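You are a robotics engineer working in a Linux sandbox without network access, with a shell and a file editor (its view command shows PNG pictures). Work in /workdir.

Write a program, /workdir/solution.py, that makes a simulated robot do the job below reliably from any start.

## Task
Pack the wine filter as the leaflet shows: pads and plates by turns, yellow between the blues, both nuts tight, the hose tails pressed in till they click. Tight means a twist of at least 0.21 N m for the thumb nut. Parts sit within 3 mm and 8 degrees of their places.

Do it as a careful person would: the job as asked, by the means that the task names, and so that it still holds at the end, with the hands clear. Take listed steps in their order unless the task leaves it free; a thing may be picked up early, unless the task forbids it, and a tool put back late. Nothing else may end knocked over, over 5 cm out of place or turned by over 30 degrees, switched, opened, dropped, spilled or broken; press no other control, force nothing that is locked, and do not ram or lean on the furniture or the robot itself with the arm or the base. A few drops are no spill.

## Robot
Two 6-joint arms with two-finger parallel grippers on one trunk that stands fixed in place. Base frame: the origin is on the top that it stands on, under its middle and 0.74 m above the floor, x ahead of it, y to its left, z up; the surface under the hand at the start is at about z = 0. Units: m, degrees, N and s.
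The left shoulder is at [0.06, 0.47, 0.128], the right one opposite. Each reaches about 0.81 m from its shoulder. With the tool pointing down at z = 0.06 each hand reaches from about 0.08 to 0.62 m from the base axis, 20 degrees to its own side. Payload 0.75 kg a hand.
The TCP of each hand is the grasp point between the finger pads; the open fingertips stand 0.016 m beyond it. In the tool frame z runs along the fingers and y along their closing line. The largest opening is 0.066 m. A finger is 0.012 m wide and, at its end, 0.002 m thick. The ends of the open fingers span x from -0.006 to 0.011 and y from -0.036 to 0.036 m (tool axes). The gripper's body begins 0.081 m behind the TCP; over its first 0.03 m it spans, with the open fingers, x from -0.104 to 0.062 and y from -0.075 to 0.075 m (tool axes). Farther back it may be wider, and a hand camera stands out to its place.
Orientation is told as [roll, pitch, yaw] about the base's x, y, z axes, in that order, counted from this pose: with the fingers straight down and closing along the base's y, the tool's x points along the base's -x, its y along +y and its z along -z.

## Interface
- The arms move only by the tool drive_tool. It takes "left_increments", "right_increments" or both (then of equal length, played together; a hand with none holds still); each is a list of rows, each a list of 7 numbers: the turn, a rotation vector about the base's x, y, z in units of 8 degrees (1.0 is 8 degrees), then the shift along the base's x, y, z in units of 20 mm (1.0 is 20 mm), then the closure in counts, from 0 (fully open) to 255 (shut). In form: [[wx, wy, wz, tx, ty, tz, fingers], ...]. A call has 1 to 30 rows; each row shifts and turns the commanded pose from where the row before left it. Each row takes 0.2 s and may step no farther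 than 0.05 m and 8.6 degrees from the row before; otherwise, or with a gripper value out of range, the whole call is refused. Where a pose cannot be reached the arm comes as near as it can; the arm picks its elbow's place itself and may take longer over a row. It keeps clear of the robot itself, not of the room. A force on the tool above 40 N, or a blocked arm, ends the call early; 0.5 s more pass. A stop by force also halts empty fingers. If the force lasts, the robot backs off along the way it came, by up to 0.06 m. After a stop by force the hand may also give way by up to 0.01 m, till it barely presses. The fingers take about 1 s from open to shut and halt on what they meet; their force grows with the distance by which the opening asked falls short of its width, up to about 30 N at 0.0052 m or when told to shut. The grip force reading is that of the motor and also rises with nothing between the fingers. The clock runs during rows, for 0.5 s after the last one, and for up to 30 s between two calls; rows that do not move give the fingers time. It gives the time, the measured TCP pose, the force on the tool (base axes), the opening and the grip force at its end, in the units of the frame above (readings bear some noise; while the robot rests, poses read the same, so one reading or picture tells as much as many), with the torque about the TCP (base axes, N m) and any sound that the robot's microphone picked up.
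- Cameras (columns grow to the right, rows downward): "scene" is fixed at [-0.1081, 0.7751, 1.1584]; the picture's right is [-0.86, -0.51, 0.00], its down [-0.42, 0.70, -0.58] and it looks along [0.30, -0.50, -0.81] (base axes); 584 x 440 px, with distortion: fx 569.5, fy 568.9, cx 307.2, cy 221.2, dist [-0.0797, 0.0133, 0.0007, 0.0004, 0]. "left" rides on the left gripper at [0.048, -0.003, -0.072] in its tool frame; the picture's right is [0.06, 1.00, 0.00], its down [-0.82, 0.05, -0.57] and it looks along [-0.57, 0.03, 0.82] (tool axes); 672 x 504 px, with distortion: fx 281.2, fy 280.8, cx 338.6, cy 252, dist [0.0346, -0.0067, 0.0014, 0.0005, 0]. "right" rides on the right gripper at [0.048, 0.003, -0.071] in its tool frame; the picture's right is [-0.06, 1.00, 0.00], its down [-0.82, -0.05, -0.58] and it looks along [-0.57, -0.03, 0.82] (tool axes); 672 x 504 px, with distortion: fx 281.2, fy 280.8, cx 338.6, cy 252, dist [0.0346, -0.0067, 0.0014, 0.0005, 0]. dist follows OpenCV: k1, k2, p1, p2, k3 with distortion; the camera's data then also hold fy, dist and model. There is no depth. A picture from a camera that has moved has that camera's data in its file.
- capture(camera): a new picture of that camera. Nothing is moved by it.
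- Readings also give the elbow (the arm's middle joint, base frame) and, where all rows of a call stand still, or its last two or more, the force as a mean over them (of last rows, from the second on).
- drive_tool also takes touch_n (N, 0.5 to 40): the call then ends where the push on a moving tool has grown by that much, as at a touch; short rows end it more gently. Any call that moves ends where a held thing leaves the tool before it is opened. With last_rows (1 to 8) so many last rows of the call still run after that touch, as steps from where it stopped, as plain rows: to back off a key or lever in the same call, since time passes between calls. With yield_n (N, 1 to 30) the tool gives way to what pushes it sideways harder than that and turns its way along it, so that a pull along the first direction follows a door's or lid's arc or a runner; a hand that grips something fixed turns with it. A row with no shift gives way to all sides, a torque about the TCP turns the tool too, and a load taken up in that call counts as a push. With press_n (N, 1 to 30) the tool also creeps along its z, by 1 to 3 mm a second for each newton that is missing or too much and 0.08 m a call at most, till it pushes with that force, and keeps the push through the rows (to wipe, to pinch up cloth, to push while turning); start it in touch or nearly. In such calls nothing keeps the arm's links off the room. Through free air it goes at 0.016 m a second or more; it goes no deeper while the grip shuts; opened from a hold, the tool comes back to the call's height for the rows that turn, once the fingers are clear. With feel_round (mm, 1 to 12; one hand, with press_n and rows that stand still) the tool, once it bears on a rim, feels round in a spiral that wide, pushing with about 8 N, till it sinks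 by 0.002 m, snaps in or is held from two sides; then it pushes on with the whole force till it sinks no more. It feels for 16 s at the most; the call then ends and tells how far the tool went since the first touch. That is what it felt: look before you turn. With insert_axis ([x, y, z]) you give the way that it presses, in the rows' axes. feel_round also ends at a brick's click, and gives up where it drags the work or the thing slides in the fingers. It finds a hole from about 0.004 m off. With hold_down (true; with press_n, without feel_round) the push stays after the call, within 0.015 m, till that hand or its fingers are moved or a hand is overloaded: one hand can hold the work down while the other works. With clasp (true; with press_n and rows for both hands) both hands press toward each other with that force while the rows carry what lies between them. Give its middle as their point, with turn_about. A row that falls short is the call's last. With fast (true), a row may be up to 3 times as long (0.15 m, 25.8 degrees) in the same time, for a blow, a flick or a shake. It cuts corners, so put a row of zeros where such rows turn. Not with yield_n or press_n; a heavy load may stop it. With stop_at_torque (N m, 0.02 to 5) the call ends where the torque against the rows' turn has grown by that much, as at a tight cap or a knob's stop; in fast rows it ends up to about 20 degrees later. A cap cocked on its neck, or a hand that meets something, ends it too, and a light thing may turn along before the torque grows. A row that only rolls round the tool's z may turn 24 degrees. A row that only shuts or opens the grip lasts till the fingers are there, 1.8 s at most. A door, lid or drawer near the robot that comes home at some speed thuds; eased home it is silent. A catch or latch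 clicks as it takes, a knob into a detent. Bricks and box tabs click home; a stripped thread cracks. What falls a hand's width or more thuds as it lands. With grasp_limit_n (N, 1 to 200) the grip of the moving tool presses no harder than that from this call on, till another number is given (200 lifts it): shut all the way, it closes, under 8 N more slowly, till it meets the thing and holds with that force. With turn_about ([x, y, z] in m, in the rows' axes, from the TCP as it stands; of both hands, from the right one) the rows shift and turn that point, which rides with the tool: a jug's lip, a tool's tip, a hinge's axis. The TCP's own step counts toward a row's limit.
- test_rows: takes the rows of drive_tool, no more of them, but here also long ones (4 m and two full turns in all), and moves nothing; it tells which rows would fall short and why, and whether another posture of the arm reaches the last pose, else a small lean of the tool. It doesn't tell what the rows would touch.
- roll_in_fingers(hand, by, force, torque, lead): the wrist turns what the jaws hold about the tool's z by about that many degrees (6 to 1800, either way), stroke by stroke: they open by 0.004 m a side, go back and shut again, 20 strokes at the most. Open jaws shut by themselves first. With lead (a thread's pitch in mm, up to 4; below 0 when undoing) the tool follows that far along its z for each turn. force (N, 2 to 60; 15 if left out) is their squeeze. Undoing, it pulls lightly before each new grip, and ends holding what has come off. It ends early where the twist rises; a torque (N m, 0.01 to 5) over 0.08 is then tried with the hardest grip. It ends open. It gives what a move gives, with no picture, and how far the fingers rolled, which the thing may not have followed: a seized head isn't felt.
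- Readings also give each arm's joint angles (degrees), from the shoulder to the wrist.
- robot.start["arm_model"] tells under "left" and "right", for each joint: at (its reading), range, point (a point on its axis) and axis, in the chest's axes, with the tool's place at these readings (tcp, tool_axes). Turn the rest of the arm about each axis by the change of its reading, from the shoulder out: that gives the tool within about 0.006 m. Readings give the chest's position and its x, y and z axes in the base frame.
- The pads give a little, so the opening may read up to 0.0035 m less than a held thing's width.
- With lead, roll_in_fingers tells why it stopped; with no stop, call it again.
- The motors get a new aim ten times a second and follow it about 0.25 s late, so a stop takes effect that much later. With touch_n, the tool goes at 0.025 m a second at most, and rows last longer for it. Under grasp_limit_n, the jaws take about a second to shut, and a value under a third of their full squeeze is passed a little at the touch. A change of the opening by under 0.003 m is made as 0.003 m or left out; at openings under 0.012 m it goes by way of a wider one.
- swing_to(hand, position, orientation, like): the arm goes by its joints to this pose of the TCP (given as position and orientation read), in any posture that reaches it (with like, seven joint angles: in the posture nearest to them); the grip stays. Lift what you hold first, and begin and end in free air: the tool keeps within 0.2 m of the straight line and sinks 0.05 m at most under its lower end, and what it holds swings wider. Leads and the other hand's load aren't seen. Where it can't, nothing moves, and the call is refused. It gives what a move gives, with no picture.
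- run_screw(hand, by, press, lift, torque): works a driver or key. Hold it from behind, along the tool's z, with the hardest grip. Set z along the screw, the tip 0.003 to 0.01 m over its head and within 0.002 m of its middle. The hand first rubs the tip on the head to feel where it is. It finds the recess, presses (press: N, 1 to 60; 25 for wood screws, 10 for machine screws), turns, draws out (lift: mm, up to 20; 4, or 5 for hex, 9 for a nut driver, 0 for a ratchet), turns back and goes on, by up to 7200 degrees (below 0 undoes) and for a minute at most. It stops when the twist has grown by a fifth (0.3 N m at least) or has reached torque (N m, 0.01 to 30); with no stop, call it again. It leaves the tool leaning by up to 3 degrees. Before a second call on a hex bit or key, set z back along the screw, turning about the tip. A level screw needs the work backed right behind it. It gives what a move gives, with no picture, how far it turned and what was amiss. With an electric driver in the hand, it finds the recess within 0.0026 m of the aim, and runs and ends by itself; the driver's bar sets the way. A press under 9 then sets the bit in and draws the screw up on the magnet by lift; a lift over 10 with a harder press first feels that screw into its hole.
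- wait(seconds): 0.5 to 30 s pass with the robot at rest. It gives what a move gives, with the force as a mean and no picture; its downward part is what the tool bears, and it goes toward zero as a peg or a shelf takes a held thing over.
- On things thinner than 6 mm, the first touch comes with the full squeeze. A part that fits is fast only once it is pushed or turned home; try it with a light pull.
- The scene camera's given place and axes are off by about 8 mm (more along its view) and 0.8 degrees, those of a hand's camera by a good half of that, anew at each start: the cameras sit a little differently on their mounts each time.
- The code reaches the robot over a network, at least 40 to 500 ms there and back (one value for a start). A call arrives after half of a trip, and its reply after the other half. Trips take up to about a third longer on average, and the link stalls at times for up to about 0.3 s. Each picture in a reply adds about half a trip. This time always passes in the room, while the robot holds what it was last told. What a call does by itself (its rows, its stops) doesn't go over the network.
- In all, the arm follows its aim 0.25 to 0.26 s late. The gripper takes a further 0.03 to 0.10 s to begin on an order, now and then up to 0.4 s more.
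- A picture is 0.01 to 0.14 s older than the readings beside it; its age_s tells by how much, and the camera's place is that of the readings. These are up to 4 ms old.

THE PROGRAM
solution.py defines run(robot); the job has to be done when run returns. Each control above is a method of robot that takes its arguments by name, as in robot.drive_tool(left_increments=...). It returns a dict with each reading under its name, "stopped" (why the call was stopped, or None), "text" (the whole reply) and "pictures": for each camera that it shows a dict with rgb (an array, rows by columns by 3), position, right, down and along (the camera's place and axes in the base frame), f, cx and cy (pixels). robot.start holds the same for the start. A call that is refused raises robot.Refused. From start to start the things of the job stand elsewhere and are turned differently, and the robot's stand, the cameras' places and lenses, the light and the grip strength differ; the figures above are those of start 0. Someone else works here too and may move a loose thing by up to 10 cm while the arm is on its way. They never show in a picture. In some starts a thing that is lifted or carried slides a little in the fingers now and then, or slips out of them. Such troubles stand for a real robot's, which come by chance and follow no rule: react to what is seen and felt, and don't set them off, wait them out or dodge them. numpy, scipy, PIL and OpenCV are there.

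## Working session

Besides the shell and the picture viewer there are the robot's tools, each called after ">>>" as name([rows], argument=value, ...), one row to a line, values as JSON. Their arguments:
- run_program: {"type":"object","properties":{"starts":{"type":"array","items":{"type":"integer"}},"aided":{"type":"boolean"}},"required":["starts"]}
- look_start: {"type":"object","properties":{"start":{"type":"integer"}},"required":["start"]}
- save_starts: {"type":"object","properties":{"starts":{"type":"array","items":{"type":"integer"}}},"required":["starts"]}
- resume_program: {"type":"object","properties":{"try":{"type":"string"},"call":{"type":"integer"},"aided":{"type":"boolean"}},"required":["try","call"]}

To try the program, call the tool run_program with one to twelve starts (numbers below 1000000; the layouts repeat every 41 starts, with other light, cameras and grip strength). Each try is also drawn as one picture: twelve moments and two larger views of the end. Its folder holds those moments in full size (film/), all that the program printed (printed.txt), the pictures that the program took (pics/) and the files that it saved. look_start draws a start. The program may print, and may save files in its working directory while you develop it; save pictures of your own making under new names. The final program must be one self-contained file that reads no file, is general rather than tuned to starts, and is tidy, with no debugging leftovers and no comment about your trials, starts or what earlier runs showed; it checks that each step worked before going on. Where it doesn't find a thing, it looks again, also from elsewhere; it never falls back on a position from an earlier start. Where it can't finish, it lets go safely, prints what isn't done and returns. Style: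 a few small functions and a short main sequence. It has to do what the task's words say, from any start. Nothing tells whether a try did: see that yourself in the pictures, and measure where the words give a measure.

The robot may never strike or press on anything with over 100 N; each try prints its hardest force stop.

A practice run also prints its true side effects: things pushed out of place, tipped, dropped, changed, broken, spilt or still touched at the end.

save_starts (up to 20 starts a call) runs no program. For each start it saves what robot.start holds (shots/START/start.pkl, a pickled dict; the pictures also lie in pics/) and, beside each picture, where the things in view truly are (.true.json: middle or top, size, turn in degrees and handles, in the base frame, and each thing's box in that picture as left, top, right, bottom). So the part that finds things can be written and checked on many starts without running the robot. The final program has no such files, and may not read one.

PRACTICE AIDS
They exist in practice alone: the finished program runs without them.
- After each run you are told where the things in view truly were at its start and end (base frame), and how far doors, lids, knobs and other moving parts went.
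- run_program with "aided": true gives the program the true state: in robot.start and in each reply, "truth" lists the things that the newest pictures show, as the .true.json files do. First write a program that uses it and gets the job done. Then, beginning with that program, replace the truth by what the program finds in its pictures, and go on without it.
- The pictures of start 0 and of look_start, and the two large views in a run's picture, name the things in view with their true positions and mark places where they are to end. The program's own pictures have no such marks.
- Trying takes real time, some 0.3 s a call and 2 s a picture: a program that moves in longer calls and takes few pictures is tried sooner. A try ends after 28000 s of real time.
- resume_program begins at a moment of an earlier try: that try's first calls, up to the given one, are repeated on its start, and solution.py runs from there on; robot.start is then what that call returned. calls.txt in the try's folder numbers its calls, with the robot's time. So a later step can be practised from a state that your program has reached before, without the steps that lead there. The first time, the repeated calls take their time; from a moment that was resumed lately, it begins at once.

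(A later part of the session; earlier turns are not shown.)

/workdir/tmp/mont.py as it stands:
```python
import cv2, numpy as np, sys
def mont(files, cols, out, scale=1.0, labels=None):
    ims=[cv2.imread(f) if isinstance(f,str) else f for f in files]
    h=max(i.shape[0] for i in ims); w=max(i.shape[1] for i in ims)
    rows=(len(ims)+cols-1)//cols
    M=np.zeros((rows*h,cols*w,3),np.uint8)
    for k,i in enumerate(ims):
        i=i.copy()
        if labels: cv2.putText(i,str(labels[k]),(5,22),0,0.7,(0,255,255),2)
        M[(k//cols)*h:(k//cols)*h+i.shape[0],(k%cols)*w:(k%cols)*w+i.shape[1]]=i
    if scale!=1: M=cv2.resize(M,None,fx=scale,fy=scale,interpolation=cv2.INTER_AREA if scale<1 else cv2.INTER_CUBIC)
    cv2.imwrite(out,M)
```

View /workdir/tmp/m0.png

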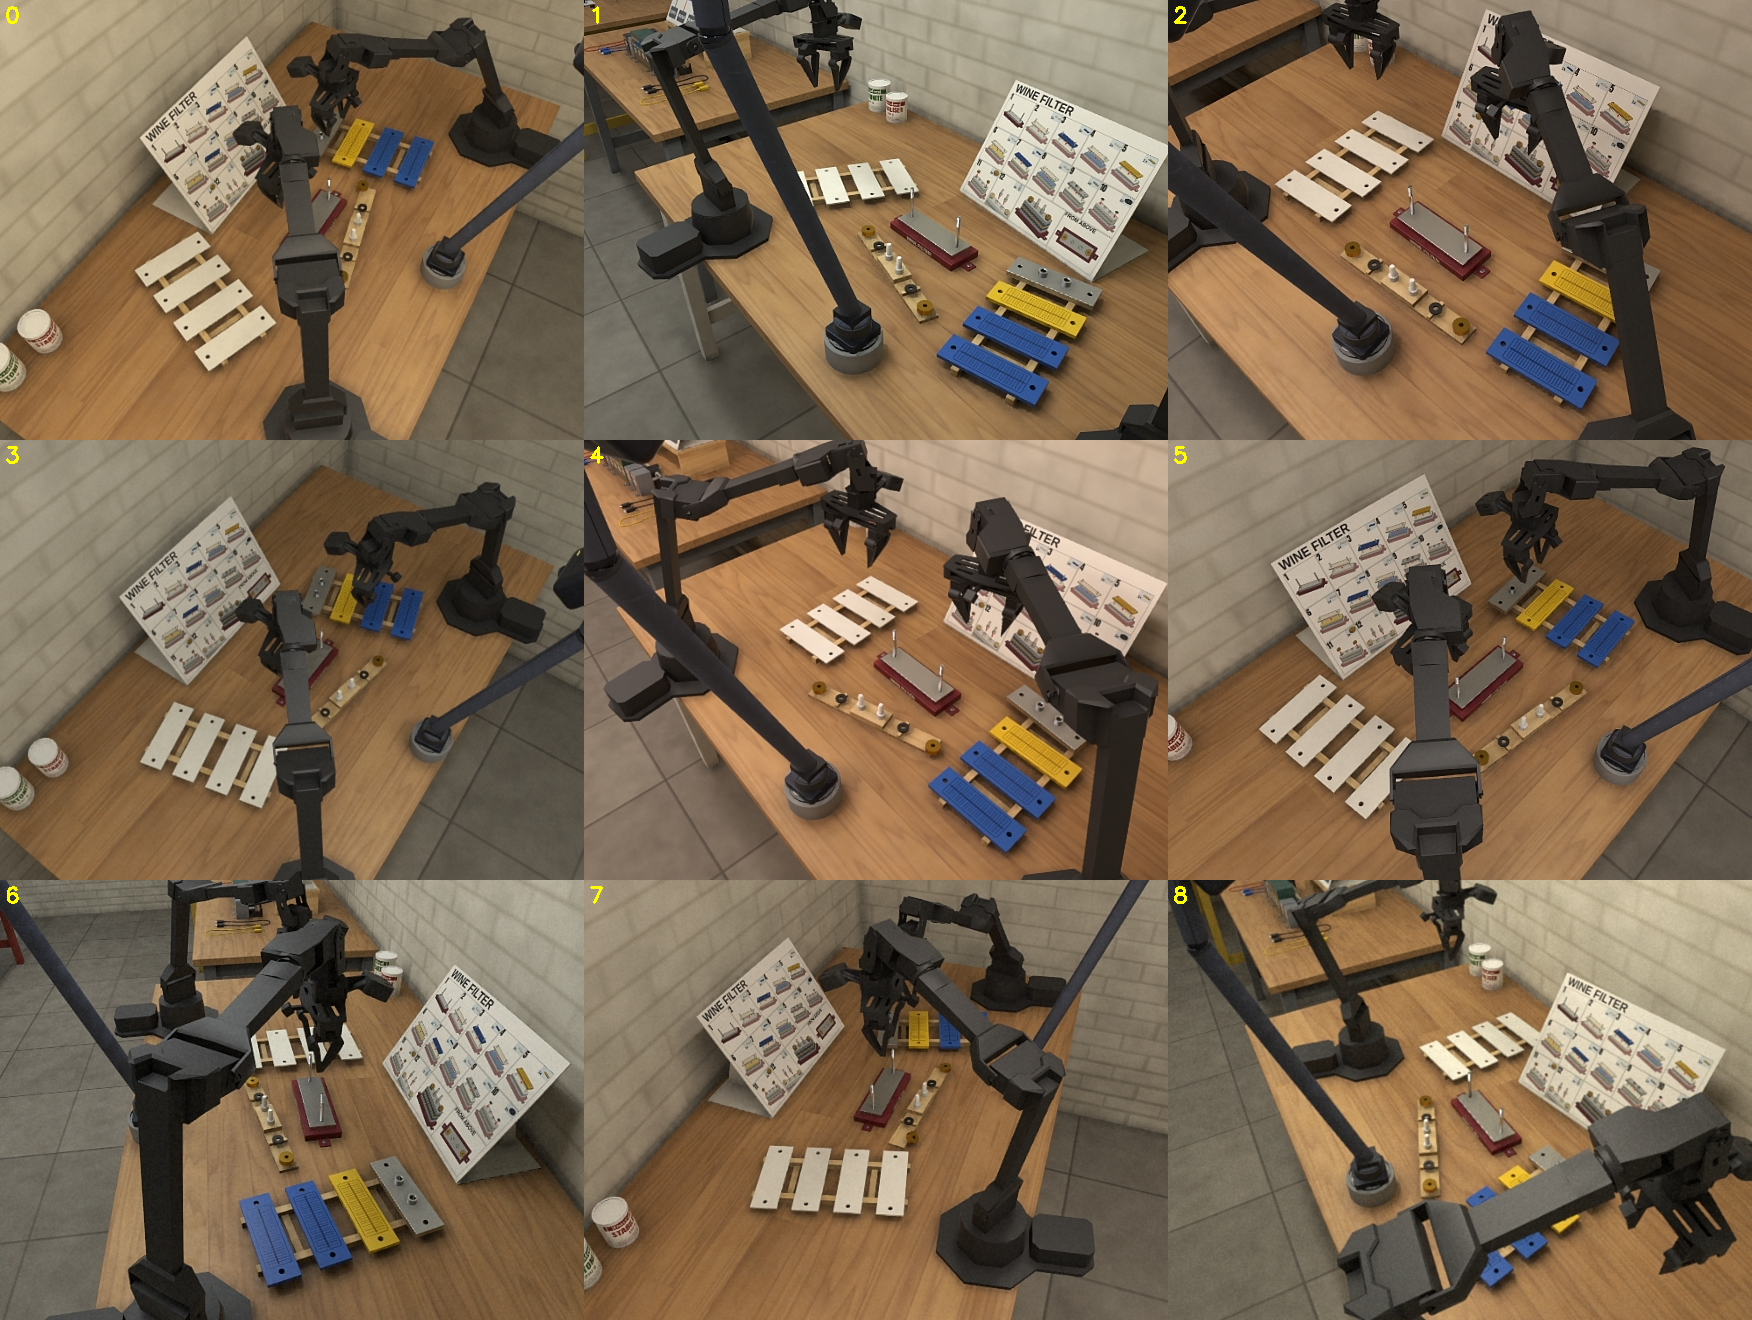

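```bash
cd /workdir; python3 -c "
import json,pickle,numpy as np
names=set()
for s in range(40):
    th={}
    for c in ['scene','left','right']:
        T=json.load(open(f'shots/{s}/pics/000_{c}.true.json'))['things']
        for t in T:
            th[(t['name'],tuple(t['centre']))]=t; names.add(t['name'])
    d=pickle.load(open(f'shots/{s}/start.pkl','rb'))
    def g(n): return [(t['centre'][:2],t['yaw']) for k,t in th.items() if k[0]==n]
    pads=g('filter pad')
    print(s,'pads',len(pads),pads[0][0],pads[-1][0],pads[0][1],'| blue',[b[0] for b in g('blue filter plate')],'press',g('pressure plate'),'| fit',g('fittings block'),'| L',d['left_position'],'R',d['right_position'], d['chest position'])
print(names)
"
```

```text
0 pads 4 [0.311, 0.392] [0.556, 0.304] -110.0 | blue [[0.196, -0.267], [0.282, -0.257]] press [([0.455, -0.236], -83.0)] | fit [([0.223, 0.015], -75.0)] | L [0.3174, 0.1538, 0.2567] R [0.3429, -0.0833, 0.2554] [0.0, 0.0, 0.1282]
1 pads 4 [0.271, 0.466] [0.49, 0.324] -123.0 | blue [[0.11, -0.205], [0.197, -0.196]] press [([0.37, -0.179], -84.0)] | fit [] | L [0.3426, 0.4149, 0.2892] R [0.3008, -0.4693, 0.325] [-0.0, 0.0001, 0.128]
2 pads 4 [0.193, 0.326] [0.454, 0.32] -91.0 | blue [[0.135, -0.261], [0.222, -0.259]] press [([0.396, -0.255], -89.0)] | fit [] | L [0.3575, 0.2874, 0.2572] R [0.3482, -0.059, 0.2558] [-0.0, -0.0001, 0.128]
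3 pads 4 [0.308, 0.265] [0.565, 0.307] -81.0 | blue [[0.213, -0.333], [0.298, -0.315]] press [([0.469, -0.28], -78.0)] | fit [([0.244, -0.017], -103.0)] | L [0.3365, 0.1055, 0.2567] R [0.2558, -0.1314, 0.2982] [-0.0, -0.0, 0.1279]
4 pads 4 [0.283, 0.299] [0.544, 0.279] -94.0 | blue [[0.151, -0.245], [0.237, -0.256]] press [([0.415, -0.251], -103.0)] | fit [] | L [0.3155, 0.1589, 0.2912] R [0.3303, -0.1203, 0.256] [0.0001, 0.0001, 0.128]
5 pads 4 [0.357, 0.298] [0.618, 0.289] -92.0 | blue [[0.163, -0.266], [0.25, -0.271]] press [([0.423, -0.283], -94.0)] | fit [([0.191, 0.028], -106.0)] | L [0.3176, 0.1532, 0.2566] R [0.3228, -0.1417, 0.2561] [0.0002, 0.0001, 0.128]
6 pads 4 [0.229, 0.258] [0.49, 0.256] -90.0 | blue [[0.205, -0.326], [0.29, -0.312]] press [([0.462, -0.284], -81.0)] | fit [([0.245, -0.019], -82.0)] | L [0.3281, 0.129, 0.2566] R [0.3214, -0.1452, 0.2571] [-0.0, 0.0, 0.1279]
7 pads 4 [0.271, 0.363] [0.531, 0.389] -84.0 | blue [[0.21, -0.221]] press [([0.382, -0.197], -82.0)] | fit [([0.248, 0.099], -104.0)] | L [0.289, 0.3032, 0.3461] R [0.2882, -0.0201, 0.2593] [-0.0, 0.0002, 0.128]
8 pads 4 [0.26, 0.365] [0.511, 0.436] -74.0 | blue [[0.149, -0.21], [0.23, -0.178]] press [([0.392, -0.115], -68.0)] | fit [] | L [0.2877, 0.3707, 0.3344] R [0.3008, -0.4702, 0.3249] [-0.0, -0.0, 0.1279]
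9 pads 4 [0.24, 0.344] [0.492, 0.278] -105.0 | blue [[0.186, -0.311], [0.269, -0.286]] press [([0.436, -0.236], -73.0)] | fit [([0.229, 0.039], -96.0)] | L [0.3151, 0.1594, 0.2568] R [0.2737, -0.0929, 0.2899] [0.0, -0.0, 0.1279]
10 pads 4 [0.223, 0.343] [0.463, 0.239] -113.0 | blue [[0.099, -0.251], [0.185, -0.266]] press [([0.357, -0.295], -100.0)] | fit [([0.177, 0.011], -86.0)] | L [0.3015, 0.1848, 0.2879] R [0.2729, -0.0942, 0.2985] [0.0001, 0.0002, 0.1281]
11 pads 4 [0.253, 0.306] [0.514, 0.3] -91.0 | blue [[0.128, -0.273], [0.215, -0.282]] press [([0.388, -0.299], -96.0)] | fit [([0.18, 0.036], -89.0)] | L [0.3098, 0.1701, 0.2562] R [0.3415, -0.0868, 0.256] [0.0, 0.0, 0.1278]
12 pads 4 [0.281, 0.254] [0.542, 0.269] -87.0 | blue [[0.076, -0.259], [0.163, -0.263]] press [([0.337, -0.271], -93.0)] | fit [([0.174, 0.015], -76.0)] | L [0.3233, 0.1416, 0.2566] R [0.2798, -0.0713, 0.2927] [0.0001, 0.0, 0.128]
13 pads 4 [0.376, 0.28] [0.637, 0.271] -92.0 | blue [[0.18, -0.233], [0.266, -0.247]] press [([0.438, -0.275], -99.0)] | fit [([0.231, 0.028], -88.0)] | L [0.2626, 0.1196, 0.3] R [0.321, -0.1451, 0.2564] [0.0001, -0.0001, 0.128]
14 pads 4 [0.275, 0.301] [0.527, 0.37] -75.0 | blue [[0.121, -0.246], [0.208, -0.251]] press [([0.381, -0.261], -93.0)] | fit [([0.231, 0.023], -100.0)] | L [0.2989, 0.1883, 0.257] R [0.3442, -0.0784, 0.2557] [0.0002, -0.0001, 0.1281]
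15 pads 4 [0.169, 0.268] [0.426, 0.311] -80.0 | blue [[0.236, -0.31], [0.323, -0.303]] press [([0.496, -0.29], -85.0)] | fit [([0.193, -0.053], -58.0)] | L [0.315, 0.1596, 0.2566] R [0.3201, -0.1478, 0.282] [0.0, -0.0001, 0.1281]
16 pads 4 [0.248, 0.298] [0.497, 0.376] -73.0 | blue [[0.203, -0.264], [0.29, -0.266]] press [([0.464, -0.268], -91.0)] | fit [([0.227, 0.002], -95.0)] | L [0.3136, 0.1609, 0.2563] R [0.3447, -0.0739, 0.2561] [-0.0, 0.0, 0.1281]
17 pads 4 [0.257, 0.327] [0.517, 0.308] -94.0 | blue [[0.211, -0.274], [0.298, -0.276]] press [([0.455, -0.299], -92.0)] | fit [] | L [0.2989, 0.189, 0.2904] R [0.3429, -0.0847, 0.2555] [0.0, -0.0, 0.1281]
18 pads 4 [0.249, 0.35] [0.506, 0.396] -80.0 | blue [[0.153, -0.225], [0.24, -0.216]] press [([0.413, -0.197], -84.0)] | fit [([0.271, 0.064], -75.0)] | L [0.27, 0.2292, 0.3195] R [0.3461, -0.0695, 0.2552] [0.0, -0.0001, 0.128]
19 pads 4 [0.226, 0.448] [0.484, 0.489] -81.0 | blue [[0.163, -0.094], [0.243, -0.128]] press [([0.403, -0.198], -113.0)] | fit [([0.278, 0.17], -90.0)] | L [0.309, 0.3817, 0.3121] R [0.3007, -0.4698, 0.3249] [-0.0001, -0.0001, 0.1279]
20 pads 4 [0.247, 0.304] [0.5, 0.241] -104.0 | blue [[0.235, -0.29], [0.321, -0.298]] press [([0.495, -0.313], -95.0)] | fit [([0.238, 0.008], -77.0)] | L [0.3289, 0.1265, 0.2563] R [0.3166, -0.1549, 0.2565] [-0.0, 0.0, 0.128]
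21 pads 4 [0.145, 0.234] [0.397, 0.165] -105.0 | blue [[0.284, -0.366], [0.371, -0.372]] press [([0.545, -0.383], -94.0)] | fit [([0.188, -0.101], -90.0)] | L [0.2864, 0.0311, 0.2561] R [0.4209, -0.3912, 0.2572] [-0.0001, 0.0, 0.1281]
22 pads 4 [0.136, 0.202] [0.396, 0.185] -94.0 | blue [[0.238, -0.406], [0.321, -0.378]] press [([0.486, -0.324], -72.0)] | fit [] | L [0.3459, 0.069, 0.2562] R [0.3835, -0.3218, 0.2575] [0.0002, 0.0001, 0.128]
23 pads 4 [0.089, 0.252] [0.346, 0.295] -80.0 | blue [[0.261, -0.251], [0.345, -0.231]] press [([0.503, -0.126], -71.0)] | fit [([0.16, 0.0], -54.0)] | L [0.3181, 0.1538, 0.2568] R [0.2771, -0.0797, 0.2773] [0.0001, 0.0, 0.128]
24 pads 4 [0.244, 0.351] [0.502, 0.386] -82.0 | blue [[0.185, -0.2], [0.272, -0.196]] press [([0.446, -0.188], -87.0)] | fit [([0.18, 0.112], -74.0)] | L [0.3039, 0.2885, 0.3352] R [0.2876, -0.0271, 0.2557] [0.0002, -0.0001, 0.128]
25 pads 4 [0.064, 0.228] [0.317, 0.29] -76.0 | blue [[0.287, -0.277], [0.373, -0.29]] press [([0.546, -0.315], -98.0)] | fit [([0.226, 0.001], -74.0)] | L [0.3112, 0.1667, 0.2567] R [0.3356, -0.1084, 0.2565] [0.0001, 0.0001, 0.1281]
26 pads 4 [0.252, 0.304] [0.505, 0.24] -104.0 | blue [[0.222, -0.342], [0.307, -0.327]] press [([0.482, -0.245], 99.0)] | fit [([0.203, -0.01], -106.0)] | L [0.3303, 0.1241, 0.257] R [0.3299, -0.1239, 0.256] [0.0001, -0.0001, 0.1278]
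27 pads 4 [0.222, 0.324] [0.482, 0.311] -93.0 | blue [[0.242, -0.264], [0.327, -0.282]] press [([0.497, -0.319], -102.0)] | fit [([0.215, 0.003], -92.0)] | L [0.3213, 0.1451, 0.2565] R [0.2672, -0.1089, 0.2861] [0.0, -0.0001, 0.128]
28 pads 4 [0.152, 0.284] [0.398, 0.196] -110.0 | blue [[0.225, -0.346], [0.31, -0.327]] press [([0.48, -0.288], -77.0)] | fit [([0.235, -0.034], -105.0)] | L [0.34, 0.0946, 0.2561] R [0.3163, -0.1564, 0.257] [-0.0001, 0.0, 0.1279]
29 pads 4 [0.095, 0.27] [0.34, 0.361] -70.0 | blue [[0.22, -0.27], [0.304, -0.245]] press [([0.47, -0.194], -73.0)] | fit [] | L [0.3317, 0.2551, 0.2834] R [0.3475, -0.0619, 0.2559] [-0.0001, -0.0002, 0.128]
30 pads 4 [0.438, 0.373] [0.665, 0.244] -120.0 | blue [[0.132, -0.249], [0.216, -0.226]] press [([0.384, -0.181], -75.0)] | fit [([0.254, 0.098], -104.0)] | L [0.305, 0.1779, 0.2565] R [0.3404, -0.0924, 0.2554] [0.0001, 0.0002, 0.128]
31 pads 4 [0.387, 0.282] [0.648, 0.282] -90.0 | blue [[0.116, -0.222], [0.202, -0.214]] press [([0.376, -0.198], -85.0)] | fit [] | L [0.3705, 0.2699, 0.2575] R [0.3452, -0.0717, 0.2562] [0.0001, 0.0001, 0.1282]
32 pads 4 [0.222, 0.39] [0.475, 0.328] -104.0 | blue [[0.17, -0.186], [0.257, -0.181]] press [([0.431, -0.171], -87.0)] | fit [([0.249, 0.114], -105.0)] | L [0.2922, 0.3003, 0.3369] R [0.301, -0.4693, 0.3251] [-0.0, 0.0, 0.1279]
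33 pads 4 [0.124, 0.281] [0.382, 0.323] -81.0 | blue [[0.175, -0.267], [0.261, -0.284]] press [([0.431, -0.317], -101.0)] | fit [([0.224, 0.02], -94.0)] | L [0.3126, 0.1641, 0.2569] R [0.3432, -0.0838, 0.2556] [0.0002, -0.0001, 0.128]
34 pads 4 [0.187, 0.328] [0.445, 0.285] -99.0 | blue [[0.233, -0.24], [0.316, -0.264]] press [([0.49, -0.317], -102.0)] | fit [] | L [0.3092, 0.1712, 0.2572] R [0.3285, -0.1276, 0.2569] [-0.0, -0.0, 0.128]
35 pads 4 [0.108, 0.263] [0.368, 0.247] -93.0 | blue [[0.328, -0.365], [0.414, -0.355]] press [([0.587, -0.335], -83.0)] | fit [([0.261, -0.032], -77.0)] | L [0.3308, 0.1214, 0.2562] R [0.3266, -0.1318, 0.2561] [-0.0, 0.0001, 0.128]
36 pads 4 [0.227, 0.436] [0.477, 0.361] -107.0 | blue [[0.184, -0.206], [0.27, -0.191]] press [([0.441, -0.163], -81.0)] | fit [([0.206, 0.157], -82.0)] | L [0.3118, 0.2795, 0.3359] R [0.3006, -0.4696, 0.3246] [-0.0001, -0.0, 0.128]
37 pads 4 [0.3, 0.314] [0.559, 0.28] -98.0 | blue [[0.146, -0.275], [0.229, -0.301]] press [([0.395, -0.355], -108.0)] | fit [([0.235, -0.018], -90.0)] | L [0.3228, 0.1429, 0.2574] R [0.3279, -0.1295, 0.2566] [0.0001, 0.0, 0.128]
38 pads 4 [0.253, 0.347] [0.511, 0.385] -82.0 | blue [[0.077, -0.168], [0.156, -0.205]] press [([0.313, -0.28], -115.0)] | fit [] | L [0.3369, 0.3298, 0.2575] R [0.3487, -0.0591, 0.2568] [0.0, 0.0, 0.128]
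39 pads 4 [0.259, 0.3] [0.517, 0.34] -81.0 | blue [[0.213, -0.243], [0.3, -0.249]] press [([0.474, -0.262], -94.0)] | fit [([0.191, 0.027], -54.0)] | L [0.3143, 0.1598, 0.2575] R [0.2856, -0.0433, 0.2556] [0.0001, -0.0, 0.1281]
{'plate rest', 'pressure plate', 'blue filter plate', 'hose tail', 'leaflet', 'fittings block', 'thumb nut', 'filter pad', 'yellow filter plate', 'pad rest', 'thick washer'}
```

```bash
cd /workdir; python3 -c "
import json,pickle,numpy as np
for s in range(40):
    th={}
    for c in ['scene','left','right']:
        T=json.load(open(f'shots/{s}/pics/000_{c}.true.json'))['things']
        for t in T:
            th[(t['name'],tuple(t['centre']))]=t
    if s in (1,4,17,23,26,34,38,39):
        print(s)
        for k,t in th.items(): print('   ',t['name'],t['centre'],t['size'],t['yaw'],t['tilt'],{a:b for a,b in t.items() if a not in ('name','centre','size','yaw','tilt','box','foot_top_z')})
    else:
        for k,t in th.items():
            if t['name']=='leaflet': print(s,t)
"
python3 -c "
import sys; sys.path.insert(0,'tmp')
from mont import mont
import cv2
mont([cv2.imread(f'shots/{i}/pics/000_right.png')[::-1,::-1] for i in (2,7,14,16)],2,'tmp/m0.png',labels=(2,7,14,16),scale=1.3)
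"
```

```text
1
    filter pad [0.271, 0.466, 0.018] [0.176, 0.056, 0.004] -123.0 0 {}
    blue filter plate [0.11, -0.205, 0.02] [0.176, 0.056, 0.008] -84.0 0 {}
    filter pad [0.344, 0.419, 0.018] [0.176, 0.056, 0.004] -123.0 0 {}
    yellow filter plate [0.283, -0.188, 0.02] [0.176, 0.056, 0.008] -84.0 0 {}
    filter pad [0.417, 0.372, 0.018] [0.176, 0.056, 0.004] -123.0 0 {}
    blue filter plate [0.197, -0.196, 0.02] [0.176, 0.056, 0.008] -84.0 0 {}
    filter pad [0.49, 0.324, 0.018] [0.176, 0.056, 0.004] -123.0 0 {}
    pressure plate [0.37, -0.179, 0.028] [0.176, 0.056, 0.024] -84.0 0 {}
    thick washer [0.236, 0.159, 0.018] [0.024, 0.023, 0.004] -114.0 0 {}
    thick washer [0.175, 0.02, 0.018] [0.024, 0.023, 0.004] -114.0 0 {}
    thumb nut [0.259, 0.212, 0.016] [0.03, 0.03, 0.016] -114.0 0 {}
    hose tail [0.215, 0.111, 0.033] [0.018, 0.018, 0.048] -114.0 0 {}
    thumb nut [0.151, -0.033, 0.016] [0.03, 0.03, 0.016] -114.0 0 {}
    hose tail [0.196, 0.067, 0.033] [0.018, 0.018, 0.048] -114.0 0 {}
    pad rest [0.38, 0.395, 0.008] [0.114, 0.33, 0.016] -123.0 0 {}
    plate rest [0.24, -0.192, 0.008] [0.114, 0.33, 0.016] -84.0 0 {}
2 {'name': 'leaflet', 'centre': [0.583, 0.016, 0.133], 'size': [0.42, 0.193, 0.265], 'yaw': -97.0, 'tilt': 0, 'foot_top_z': [0.0, 0.265], 'box': [203, 215, 673, 512]}
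4
    filter pad [0.283, 0.299, 0.018] [0.176, 0.056, 0.004] -94.0 0 {}
    blue filter plate [0.151, -0.245, 0.02] [0.176, 0.056, 0.008] -98.0 0 {}
    filter pad [0.37, 0.292, 0.018] [0.176, 0.056, 0.004] -94.0 0 {}
    yellow filter plate [0.324, -0.268, 0.02] [0.176, 0.056, 0.008] -98.0 0 {}
    filter pad [0.457, 0.286, 0.018] [0.176, 0.056, 0.004] -94.0 0 {}
    blue filter plate [0.237, -0.256, 0.02] [0.176, 0.056, 0.008] -98.0 0 {}
    filter pad [0.544, 0.279, 0.018] [0.176, 0.056, 0.004] -94.0 0 {}
    pressure plate [0.415, -0.251, 0.028] [0.176, 0.056, 0.024] -103.0 0 {}
    thick washer [0.192, 0.114, 0.018] [0.024, 0.023, 0.004] -82.0 0 {}
    thick washer [0.213, -0.037, 0.018] [0.024, 0.023, 0.004] -82.0 0 {}
    thumb nut [0.185, 0.171, 0.016] [0.03, 0.03, 0.016] -82.0 0 {}
    hose tail [0.199, 0.062, 0.033] [0.018, 0.018, 0.048] -82.0 0 {}
    thumb nut [0.21, -0.111, 0.016] [0.03, 0.03, 0.016] -72.0 0 {}
    hose tail [0.206, 0.015, 0.033] [0.018, 0.018, 0.048] -82.0 0 {}
    plate rest [0.28, -0.262, 0.008] [0.114, 0.33, 0.016] -98.0 0 {}
    pad rest [0.414, 0.289, 0.008] [0.114, 0.33, 0.016] -94.0 0 {}
14 {'name': 'leaflet', 'centre': [0.596, -0.095, 0.133], 'size': [0.42, 0.193, 0.265], 'yaw': -103.0, 'tilt': 0, 'foot_top_z': [0.0, 0.265], 'box': [150, 235, 534, 509]}
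17
    filter pad [0.257, 0.327, 0.018] [0.176, 0.056, 0.004] -94.0 0 {}
    blue filter plate [0.211, -0.274, 0.02] [0.176, 0.056, 0.008] -91.0 0 {}
    filter pad [0.344, 0.321, 0.018] [0.176, 0.056, 0.004] -94.0 0 {}
    yellow filter plate [0.385, -0.278, 0.02] [0.176, 0.056, 0.008] -91.0 0 {}
    filter pad [0.431, 0.314, 0.018] [0.176, 0.056, 0.004] -94.0 0 {}
    blue filter plate [0.298, -0.276, 0.02] [0.176, 0.056, 0.008] -91.0 0 {}
    filter pad [0.517, 0.308, 0.018] [0.176, 0.056, 0.004] -94.0 0 {}
    pressure plate [0.455, -0.299, 0.028] [0.176, 0.056, 0.024] -92.0 0 {}
    thick washer [0.152, 0.138, 0.018] [0.024, 0.023, 0.004] -66.0 0 {}
    thick washer [0.213, -0.001, 0.018] [0.024, 0.023, 0.004] -66.0 0 {}
    thumb nut [0.118, 0.187, 0.016] [0.03, 0.03, 0.016] -148.0 0 {}
    hose tail [0.173, 0.09, 0.033] [0.018, 0.018, 0.048] -66.0 0 {}
    thumb nut [0.237, -0.054, 0.016] [0.03, 0.03, 0.016] -66.0 0 {}
    hose tail [0.193, 0.046, 0.033] [0.018, 0.018, 0.048] -66.0 0 {}
    plate rest [0.342, -0.277, 0.008] [0.114, 0.33, 0.016] -91.0 0 {}
    pad rest [0.387, 0.317, 0.008] [0.114, 0.33, 0.016] -94.0 0 {}
23
    filter pad [0.089, 0.252, 0.018] [0.176, 0.056, 0.004] -80.0 0 {}
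    blue filter plate [0.261, -0.251, 0.02] [0.176, 0.056, 0.008] -77.0 0 {}
    filter pad [0.175, 0.266, 0.018] [0.176, 0.056, 0.004] -80.0 0 {}
    yellow filter plate [0.43, -0.212, 0.02] [0.176, 0.056, 0.008] -77.0 0 {}
    filter pad [0.261, 0.281, 0.018] [0.176, 0.056, 0.004] -80.0 0 {}
    blue filter plate [0.345, -0.231, 0.02] [0.176, 0.056, 0.008] -77.0 0 {}
    filter pad [0.346, 0.295, 0.018] [0.176, 0.056, 0.004] -80.0 0 {}
    pressure plate [0.503, -0.126, 0.027] [0.176, 0.056, 0.024] -71.0 9 {}
    thick washer [0.115, 0.061, 0.018] [0.024, 0.023, 0.004] -54.0 0 {}
    thick washer [0.204, -0.061, 0.018] [0.024, 0.023, 0.004] -54.0 0 {}
    thumb nut [0.08, 0.108, 0.016] [0.03, 0.03, 0.016] -54.0 0 {}
    hose tail [0.145, 0.019, 0.033] [0.018, 0.018, 0.048] -54.0 0 {}
    thumb nut [0.239, -0.108, 0.016] [0.03, 0.03, 0.016] -54.0 0 {}
    hose tail [0.174, -0.02, 0.033] [0.018, 0.018, 0.048] -54.0 0 {}
    pad rest [0.218, 0.273, 0.008] [0.114, 0.33, 0.016] -80.0 0 {}
    fittings block [0.16, 0.0, 0.01] [0.304, 0.04, 0.02] -54.0 0 {}
26
    filter pad [0.252, 0.304, 0.018] [0.176, 0.056, 0.004] -104.0 0 {}
    blue filter plate [0.222, -0.342, 0.02] [0.176, 0.056, 0.008] -80.0 0 {}
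    filter pad [0.336, 0.282, 0.018] [0.176, 0.056, 0.004] -104.0 0 {}
    yellow filter plate [0.393, -0.311, 0.02] [0.176, 0.056, 0.008] -80.0 0 {}
    filter pad [0.42, 0.261, 0.018] [0.176, 0.056, 0.004] -104.0 0 {}
    blue filter plate [0.307, -0.327, 0.02] [0.176, 0.056, 0.008] -80.0 0 {}
    filter pad [0.505, 0.24, 0.018] [0.176, 0.056, 0.004] -104.0 0 {}
    pressure plate [0.482, -0.245, 0.028] [0.176, 0.056, 0.024] 99.0 0 {}
    thick washer [0.224, 0.063, 0.018] [0.024, 0.023, 0.004] -106.0 0 {}
    thick washer [0.182, -0.083, 0.018] [0.024, 0.023, 0.004] -106.0 0 {}
    thumb nut [0.24, 0.119, 0.016] [0.03, 0.03, 0.016] -106.0 0 {}
    hose tail [0.21, 0.013, 0.033] [0.018, 0.018, 0.048] -106.0 0 {}
    thumb nut [0.166, -0.139, 0.016] [0.03, 0.03, 0.016] -106.0 0 {}
    hose tail [0.197, -0.033, 0.033] [0.018, 0.018, 0.048] -106.0 0 {}
    pad rest [0.378, 0.272, 0.008] [0.114, 0.33, 0.016] -104.0 0 {}
    fittings block [0.203, -0.01, 0.01] [0.304, 0.04, 0.02] -106.0 0 {}
31 {'name': 'leaflet', 'centre': [0.593, -0.082, 0.133], 'size': [0.42, 0.193, 0.265], 'yaw': -88.0, 'tilt': 0, 'foot_top_z': [0.0, 0.265], 'box': [131, 221, 546, 509]}
34
    filter pad [0.187, 0.328, 0.018] [0.176, 0.056, 0.004] -99.0 0 {}
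    blue filter plate [0.233, -0.24, 0.02] [0.176, 0.056, 0.008] -106.0 0 {}
    filter pad [0.273, 0.314, 0.018] [0.176, 0.056, 0.004] -99.0 0 {}
    yellow filter plate [0.4, -0.288, 0.02] [0.176, 0.056, 0.008] -106.0 0 {}
    filter pad [0.359, 0.299, 0.018] [0.176, 0.056, 0.004] -99.0 0 {}
    blue filter plate [0.316, -0.264, 0.02] [0.176, 0.056, 0.008] -106.0 0 {}
    filter pad [0.445, 0.285, 0.018] [0.176, 0.056, 0.004] -99.0 0 {}
    pressure plate [0.49, -0.317, 0.028] [0.176, 0.056, 0.024] -102.0 0 {}
    thick washer [0.188, 0.1, 0.018] [0.024, 0.023, 0.004] -93.0 0 {}
    thick washer [0.179, -0.052, 0.018] [0.024, 0.023, 0.004] -93.0 0 {}
    thumb nut [0.192, 0.158, 0.016] [0.03, 0.03, 0.016] -93.0 0 {}
    hose tail [0.185, 0.048, 0.033] [0.018, 0.018, 0.048] -93.0 0 {}
    thumb nut [0.176, -0.109, 0.016] [0.03, 0.03, 0.016] -93.0 0 {}
    hose tail [0.182, 0.0, 0.033] [0.018, 0.018, 0.048] -93.0 0 {}
    pad rest [0.316, 0.307, 0.008] [0.114, 0.33, 0.016] -99.0 0 {}
    plate rest [0.358, -0.276, 0.008] [0.114, 0.33, 0.016] -106.0 0 {}
38
    filter pad [0.253, 0.347, 0.018] [0.176, 0.056, 0.004] -82.0 0 {}
    blue filter plate [0.077, -0.168, 0.02] [0.176, 0.056, 0.008] -115.0 0 {}
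    filter pad [0.339, 0.36, 0.018] [0.176, 0.056, 0.004] -82.0 0 {}
    yellow filter plate [0.234, -0.243, 0.02] [0.176, 0.056, 0.008] -115.0 0 {}
    filter pad [0.425, 0.373, 0.018] [0.176, 0.056, 0.004] -82.0 0 {}
    blue filter plate [0.156, -0.205, 0.02] [0.176, 0.056, 0.008] -115.0 0 {}
    filter pad [0.511, 0.385, 0.018] [0.176, 0.056, 0.004] -82.0 0 {}
    pressure plate [0.313, -0.28, 0.028] [0.176, 0.056, 0.024] -115.0 0 {}
    thick washer [0.203, 0.163, 0.018] [0.024, 0.023, 0.004] -98.0 0 {}
    thick washer [0.181, 0.012, 0.018] [0.024, 0.023, 0.004] -98.0 0 {}
    thumb nut [0.211, 0.22, 0.016] [0.03, 0.03, 0.016] -98.0 0 {}
    hose tail [0.195, 0.111, 0.033] [0.018, 0.018, 0.048] -98.0 0 {}
    thumb nut [0.191, -0.058, 0.016] [0.03, 0.03, 0.016] -168.0 0 {}
    hose tail [0.189, 0.064, 0.033] [0.018, 0.018, 0.048] -98.0 0 {}
    pad rest [0.382, 0.366, 0.008] [0.114, 0.33, 0.016] -82.0 0 {}
    leaflet [0.562, -0.092, 0.133] [0.42, 0.193, 0.265] -98.0 0 {}
39
    filter pad [0.259, 0.3, 0.018] [0.176, 0.056, 0.004] -81.0 0 {}
    blue filter plate [0.213, -0.243, 0.02] [0.176, 0.056, 0.008] -94.0 0 {}
    filter pad [0.345, 0.313, 0.018] [0.176, 0.056, 0.004] -81.0 0 {}
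    yellow filter plate [0.387, -0.256, 0.02] [0.176, 0.056, 0.008] -94.0 0 {}
    filter pad [0.431, 0.327, 0.018] [0.176, 0.056, 0.004] -81.0 0 {}
    blue filter plate [0.3, -0.249, 0.02] [0.176, 0.056, 0.008] -94.0 0 {}
    filter pad [0.517, 0.34, 0.018] [0.176, 0.056, 0.004] -81.0 0 {}
    pressure plate [0.474, -0.262, 0.028] [0.176, 0.056, 0.024] -94.0 0 {}
    thick washer [0.147, 0.089, 0.018] [0.024, 0.023, 0.004] -54.0 0 {}
    thick washer [0.236, -0.034, 0.018] [0.024, 0.023, 0.004] -54.0 0 {}
    thumb nut [0.113, 0.136, 0.016] [0.03, 0.03, 0.016] -54.0 0 {}
    hose tail [0.177, 0.047, 0.033] [0.018, 0.018, 0.048] -54.0 0 {}
    thumb nut [0.27, -0.081, 0.016] [0.03, 0.03, 0.016] -54.0 0 {}
    hose tail [0.205, 0.008, 0.033] [0.018, 0.018, 0.048] -54.0 0 {}
    fittings block [0.191, 0.027, 0.01] [0.304, 0.04, 0.02] -54.0 0 {}
    pad rest [0.388, 0.32, 0.008] [0.114, 0.33, 0.016] -81.0 0 {}
```

View /workdir/tmp/m0.png

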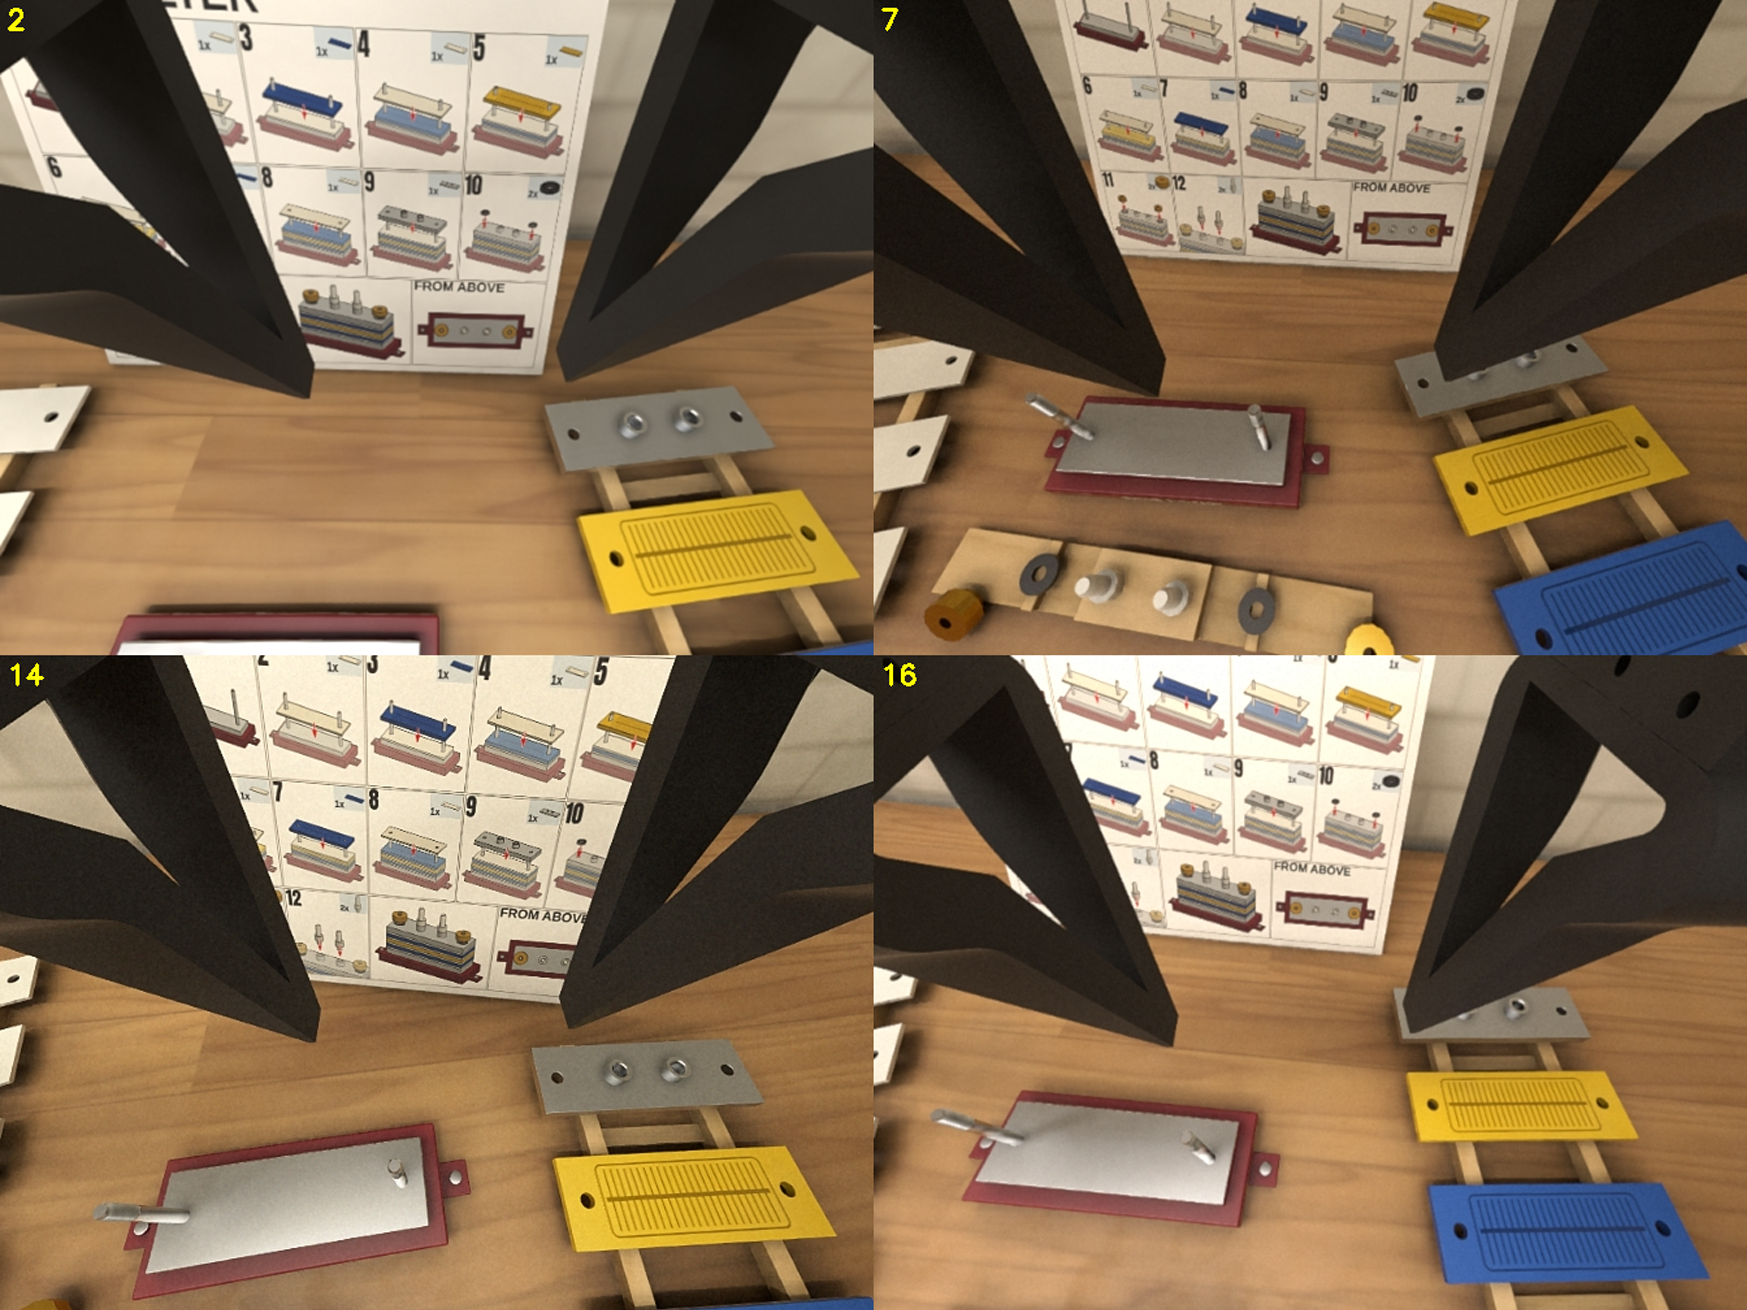

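```bash
cd /workdir; cat > tmp/lib.py <<'E'
import numpy as np, cv2, json, pickle
from scipy.spatial.transform import Rotation as Rot
R0=np.diag([-1.,1,-1])
def toolR(o): return Rot.from_euler('xyz',o,degrees=True).as_matrix()@R0
def T_(R,p):
    T=np.eye(4);T[:3,:3]=R;T[:3,3]=p;return T
def camT(p):
    R=np.c_[p['right'],p['down'],p['along']]
    U,_,V=np.linalg.svd(R);return T_(U@V,p['position'])
def K_(p): return np.array([[p['f'],0,p['cx']],[0,p.get('fy',p['f']),p['cy']],[0,0,1.]])
def rays(p,px):
    n=cv2.undistortPoints(np.asarray(px,float).reshape(-1,1,2),K_(p),np.array(p['dist'],float)).reshape(-1,2)
    return np.c_[n,np.ones(len(n))]
def onplane(p,px,z,T=None):
    T=camT(p) if T is None else T
    d=rays(p,px)@T[:3,:3].T
    return T[:3,3]+d*((z-T[2,3])/d[:,2])[:,None]
def proj(p,X,T=None):
    T=camT(p) if T is None else T
    Xc=(np.asarray(X,float).reshape(-1,3)-T[:3,3])@T[:3,:3]
    return cv2.projectPoints(Xc,np.zeros(3),np.zeros(3),K_(p),np.array(p['dist'],float))[0].reshape(-1,2)
E
python3 -c "
import sys; sys.path.insert(0,'tmp')
from lib import *
d=pickle.load(open('shots/0/start.pkl','rb'))
print(onplane(d['pictures']['right'],[(382,90),(543,72)],0.03))
print(onplane(d['pictures']['left'],[(128,111),(286,115)],0.03))
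print(onplane(d['pictures']['right'],[(110,159),(239,134)],0.024))
print(onplane(d['pictures']['left'],[(516,77),(625,137)],0.02))
for s in range(6):
  d=pickle.load(open(f'shots/{s}/start.pkl','rb'))
  for h in ('left','right'):
    T=T_(toolR(d[h+'_orientation']),d[h+'_position'])
    C=np.linalg.inv(T)@camT(d['pictures'][h]); p=d['pictures'][h]
    print(s,h,C[:3,3].round(4),Rot.from_matrix(C[:3,:3]).as_euler('xyz',degrees=True).round(2),p['f'],p['cx'],p['cy'],p['dist'],p['rgb'].shape)
"
cat > solution.py <<'E'
import numpy as np, pickle
from scipy.spatial.transform import Rotation as Rot
R0=np.diag([-1.,1,-1])
def toolR(o): return Rot.from_euler('xyz',o,degrees=True).as_matrix()@R0
def run(robot):
    log=[]
    st=[robot.start]
    def show(r,tag):
        print('---',tag,list(r['pictures']) if 'pictures' in r else None, r['stopped']); 
        log.append((tag,r))
    def go(h,p,o,g=0,tag=''):
        r=st[0]
        dp=np.array(p)-r[h+'_position']
        dr=Rot.from_matrix(toolR(o)@toolR(r[h+'_orientation']).T).as_rotvec(degrees=True)
        n=int(max(1,np.ceil(np.linalg.norm(dp)/0.03),np.ceil(np.linalg.norm(dr)/8)))
        row=list(dr/8/n)+list(dp/0.02/n)+[g]
        r=robot.drive_tool(**{h+'_increments':[row]*n}); st[0]=r
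        show(r,tag); print(h,'aim',p,o,'got',r[h+'_position'],r[h+'_orientation'],r[h+'_wrist_force'],r['time_s'])
        return r
    def cap(h,tag):
        r=robot.capture(camera=h); show(r,tag); 
        log[-1]=(tag,{**st[0],**r})
        return r
    r=go('left',[0.3,0.35,0.25],[0,0,0]); print(r['text'])
    r=cap('scene','scene'); print(r['text'], r.keys())
    for k,(p,o) in enumerate([([0.33,0.0,0.2],[0,0,0]),([0.33,0.0,0.2],[0,0,0]),([0.33,0.0,0.2],[0,0,0]),
          ([0.33,0.02,0.14],[0,0,0]),([0.33,0.02,0.16],[0,0,90]),([0.33,0.02,0.13],[0,0,90]),([0.33,-0.05,0.13],[0,0,90]),([0.33,-0.09,0.11],[0,0,90]),
          ([0.33,-0.12,0.12],[30,0,90]),([0.33,-0.12,0.16],[0,0,90]),([0.23,0.0,0.14],[0,0,90]),([0.23,0.0,0.1],[0,0,90]),([0.25,-0.09,0.09],[0,0,90]),([0.25,-0.09,0.14],[0,0,60]),
          ([0.45,-0.24,0.14],[0,0,90]),([0.45,-0.24,0.08],[0,0,90]),([0.37,-0.25,0.14],[0,0,90]),([0.37,-0.25,0.14],[0,0,0])]):
        r=go('right',p,o,tag=f'go{k}')
        if 'right' not in r.get('pictures',{}): cap('right',f'cap{k}')
    for g in (0,30,60,100,150,200,255):
        r=robot.drive_tool(right_increments=[[0,0,0,0,0,0,g]]); st[0]=r; show(r,f'g{g}'); print(g,r['right_grip_width'],r['right_grip_force'],r['right_position'],r['time_s'])
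        if 'right' not in r.get('pictures',{}): cap('right',f'capg{g}')
    pickle.dump(log,open('log.pkl','wb'))
E
```

```text
[[ 0.3218559  -0.04454781  0.03      ]
 [ 0.31725108  0.09409176  0.03      ]]
[[ 0.32581793 -0.04058996  0.03      ]
 [ 0.31984415  0.10669729  0.03      ]]
[[ 0.37245752 -0.33038326  0.024     ]
 [ 0.35352141 -0.18738593  0.024     ]]
[[0.27899742 0.32027146 0.02      ]
 [0.325925   0.45378839 0.02      ]]
0 left [ 0.0468 -0.0023 -0.073 ] [-35.07   0.1   86.57] 281.2 338.6 252.0 [ 0.0346 -0.0067  0.0014  0.0005  0.    ] (504, 672, 3)
0 right [ 0.0486  0.0039 -0.0721] [-3.517e+01  5.000e-02  9.335e+01] 281.2 338.6 252.0 [ 0.0346 -0.0067  0.0014  0.0005  0.    ] (504, 672, 3)
1 left [ 0.0472 -0.002  -0.0728] [-3.518e+01 -7.000e-02  8.659e+01] 281.2 338.6 252.0 [ 0.0346 -0.0067  0.0014  0.0005  0.    ] (504, 672, 3)
1 right [ 0.0489  0.0038 -0.0718] [-3.519e+01 -2.000e-02  9.345e+01] 281.2 338.6 252.0 [ 0.0346 -0.0067  0.0014  0.0005  0.    ] (504, 672, 3)
2 left [ 0.0471 -0.002  -0.0727] [-35.09   0.    86.5 ] 281.2 338.6 252.0 [ 0.0346 -0.0067  0.0014  0.0005  0.    ] (504, 672, 3)
2 right [ 0.0488  0.0039 -0.0719] [-3.514e+01  5.000e-02  9.343e+01] 281.2 338.6 252.0 [ 0.0346 -0.0067  0.0014  0.0005  0.    ] (504, 672, 3)
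3 left [ 0.0471 -0.0023 -0.0728] [-35.     0.11  86.57] 281.2 338.6 252.0 [ 0.0346 -0.0067  0.0014  0.0005  0.    ] (504, 672, 3)
3 right [ 0.0488  0.0037 -0.0715] [-3.501e+01  7.000e-02  9.339e+01] 281.2 338.6 252.0 [ 0.0346 -0.0067  0.0014  0.0005  0.    ] (504, 672, 3)
4 left [ 0.047  -0.0024 -0.0726] [-35.19  -0.    86.6 ] 281.2 338.6 252.0 [ 0.0346 -0.0067  0.0014  0.0005  0.    ] (504, 672, 3)
4 right [ 0.0486  0.004  -0.0716] [-3.512e+01 -8.000e-02  9.348e+01] 281.2 338.6 252.0 [ 0.0346 -0.0067  0.0014  0.0005  0.    ] (504, 672, 3)
5 left [ 0.0473 -0.002  -0.073 ] [-3.508e+01 -1.000e-02  8.660e+01] 281.2 338.6 252.0 [ 0.0346 -0.0067  0.0014  0.0005  0.    ] (504, 672, 3)
5 right [ 0.0488  0.0039 -0.072 ] [-3.510e+01 -4.000e-02  9.344e+01] 281.2 338.6 252.0 [ 0.0346 -0.0067  0.0014  0.0005  0.    ] (504, 672, 3)
```

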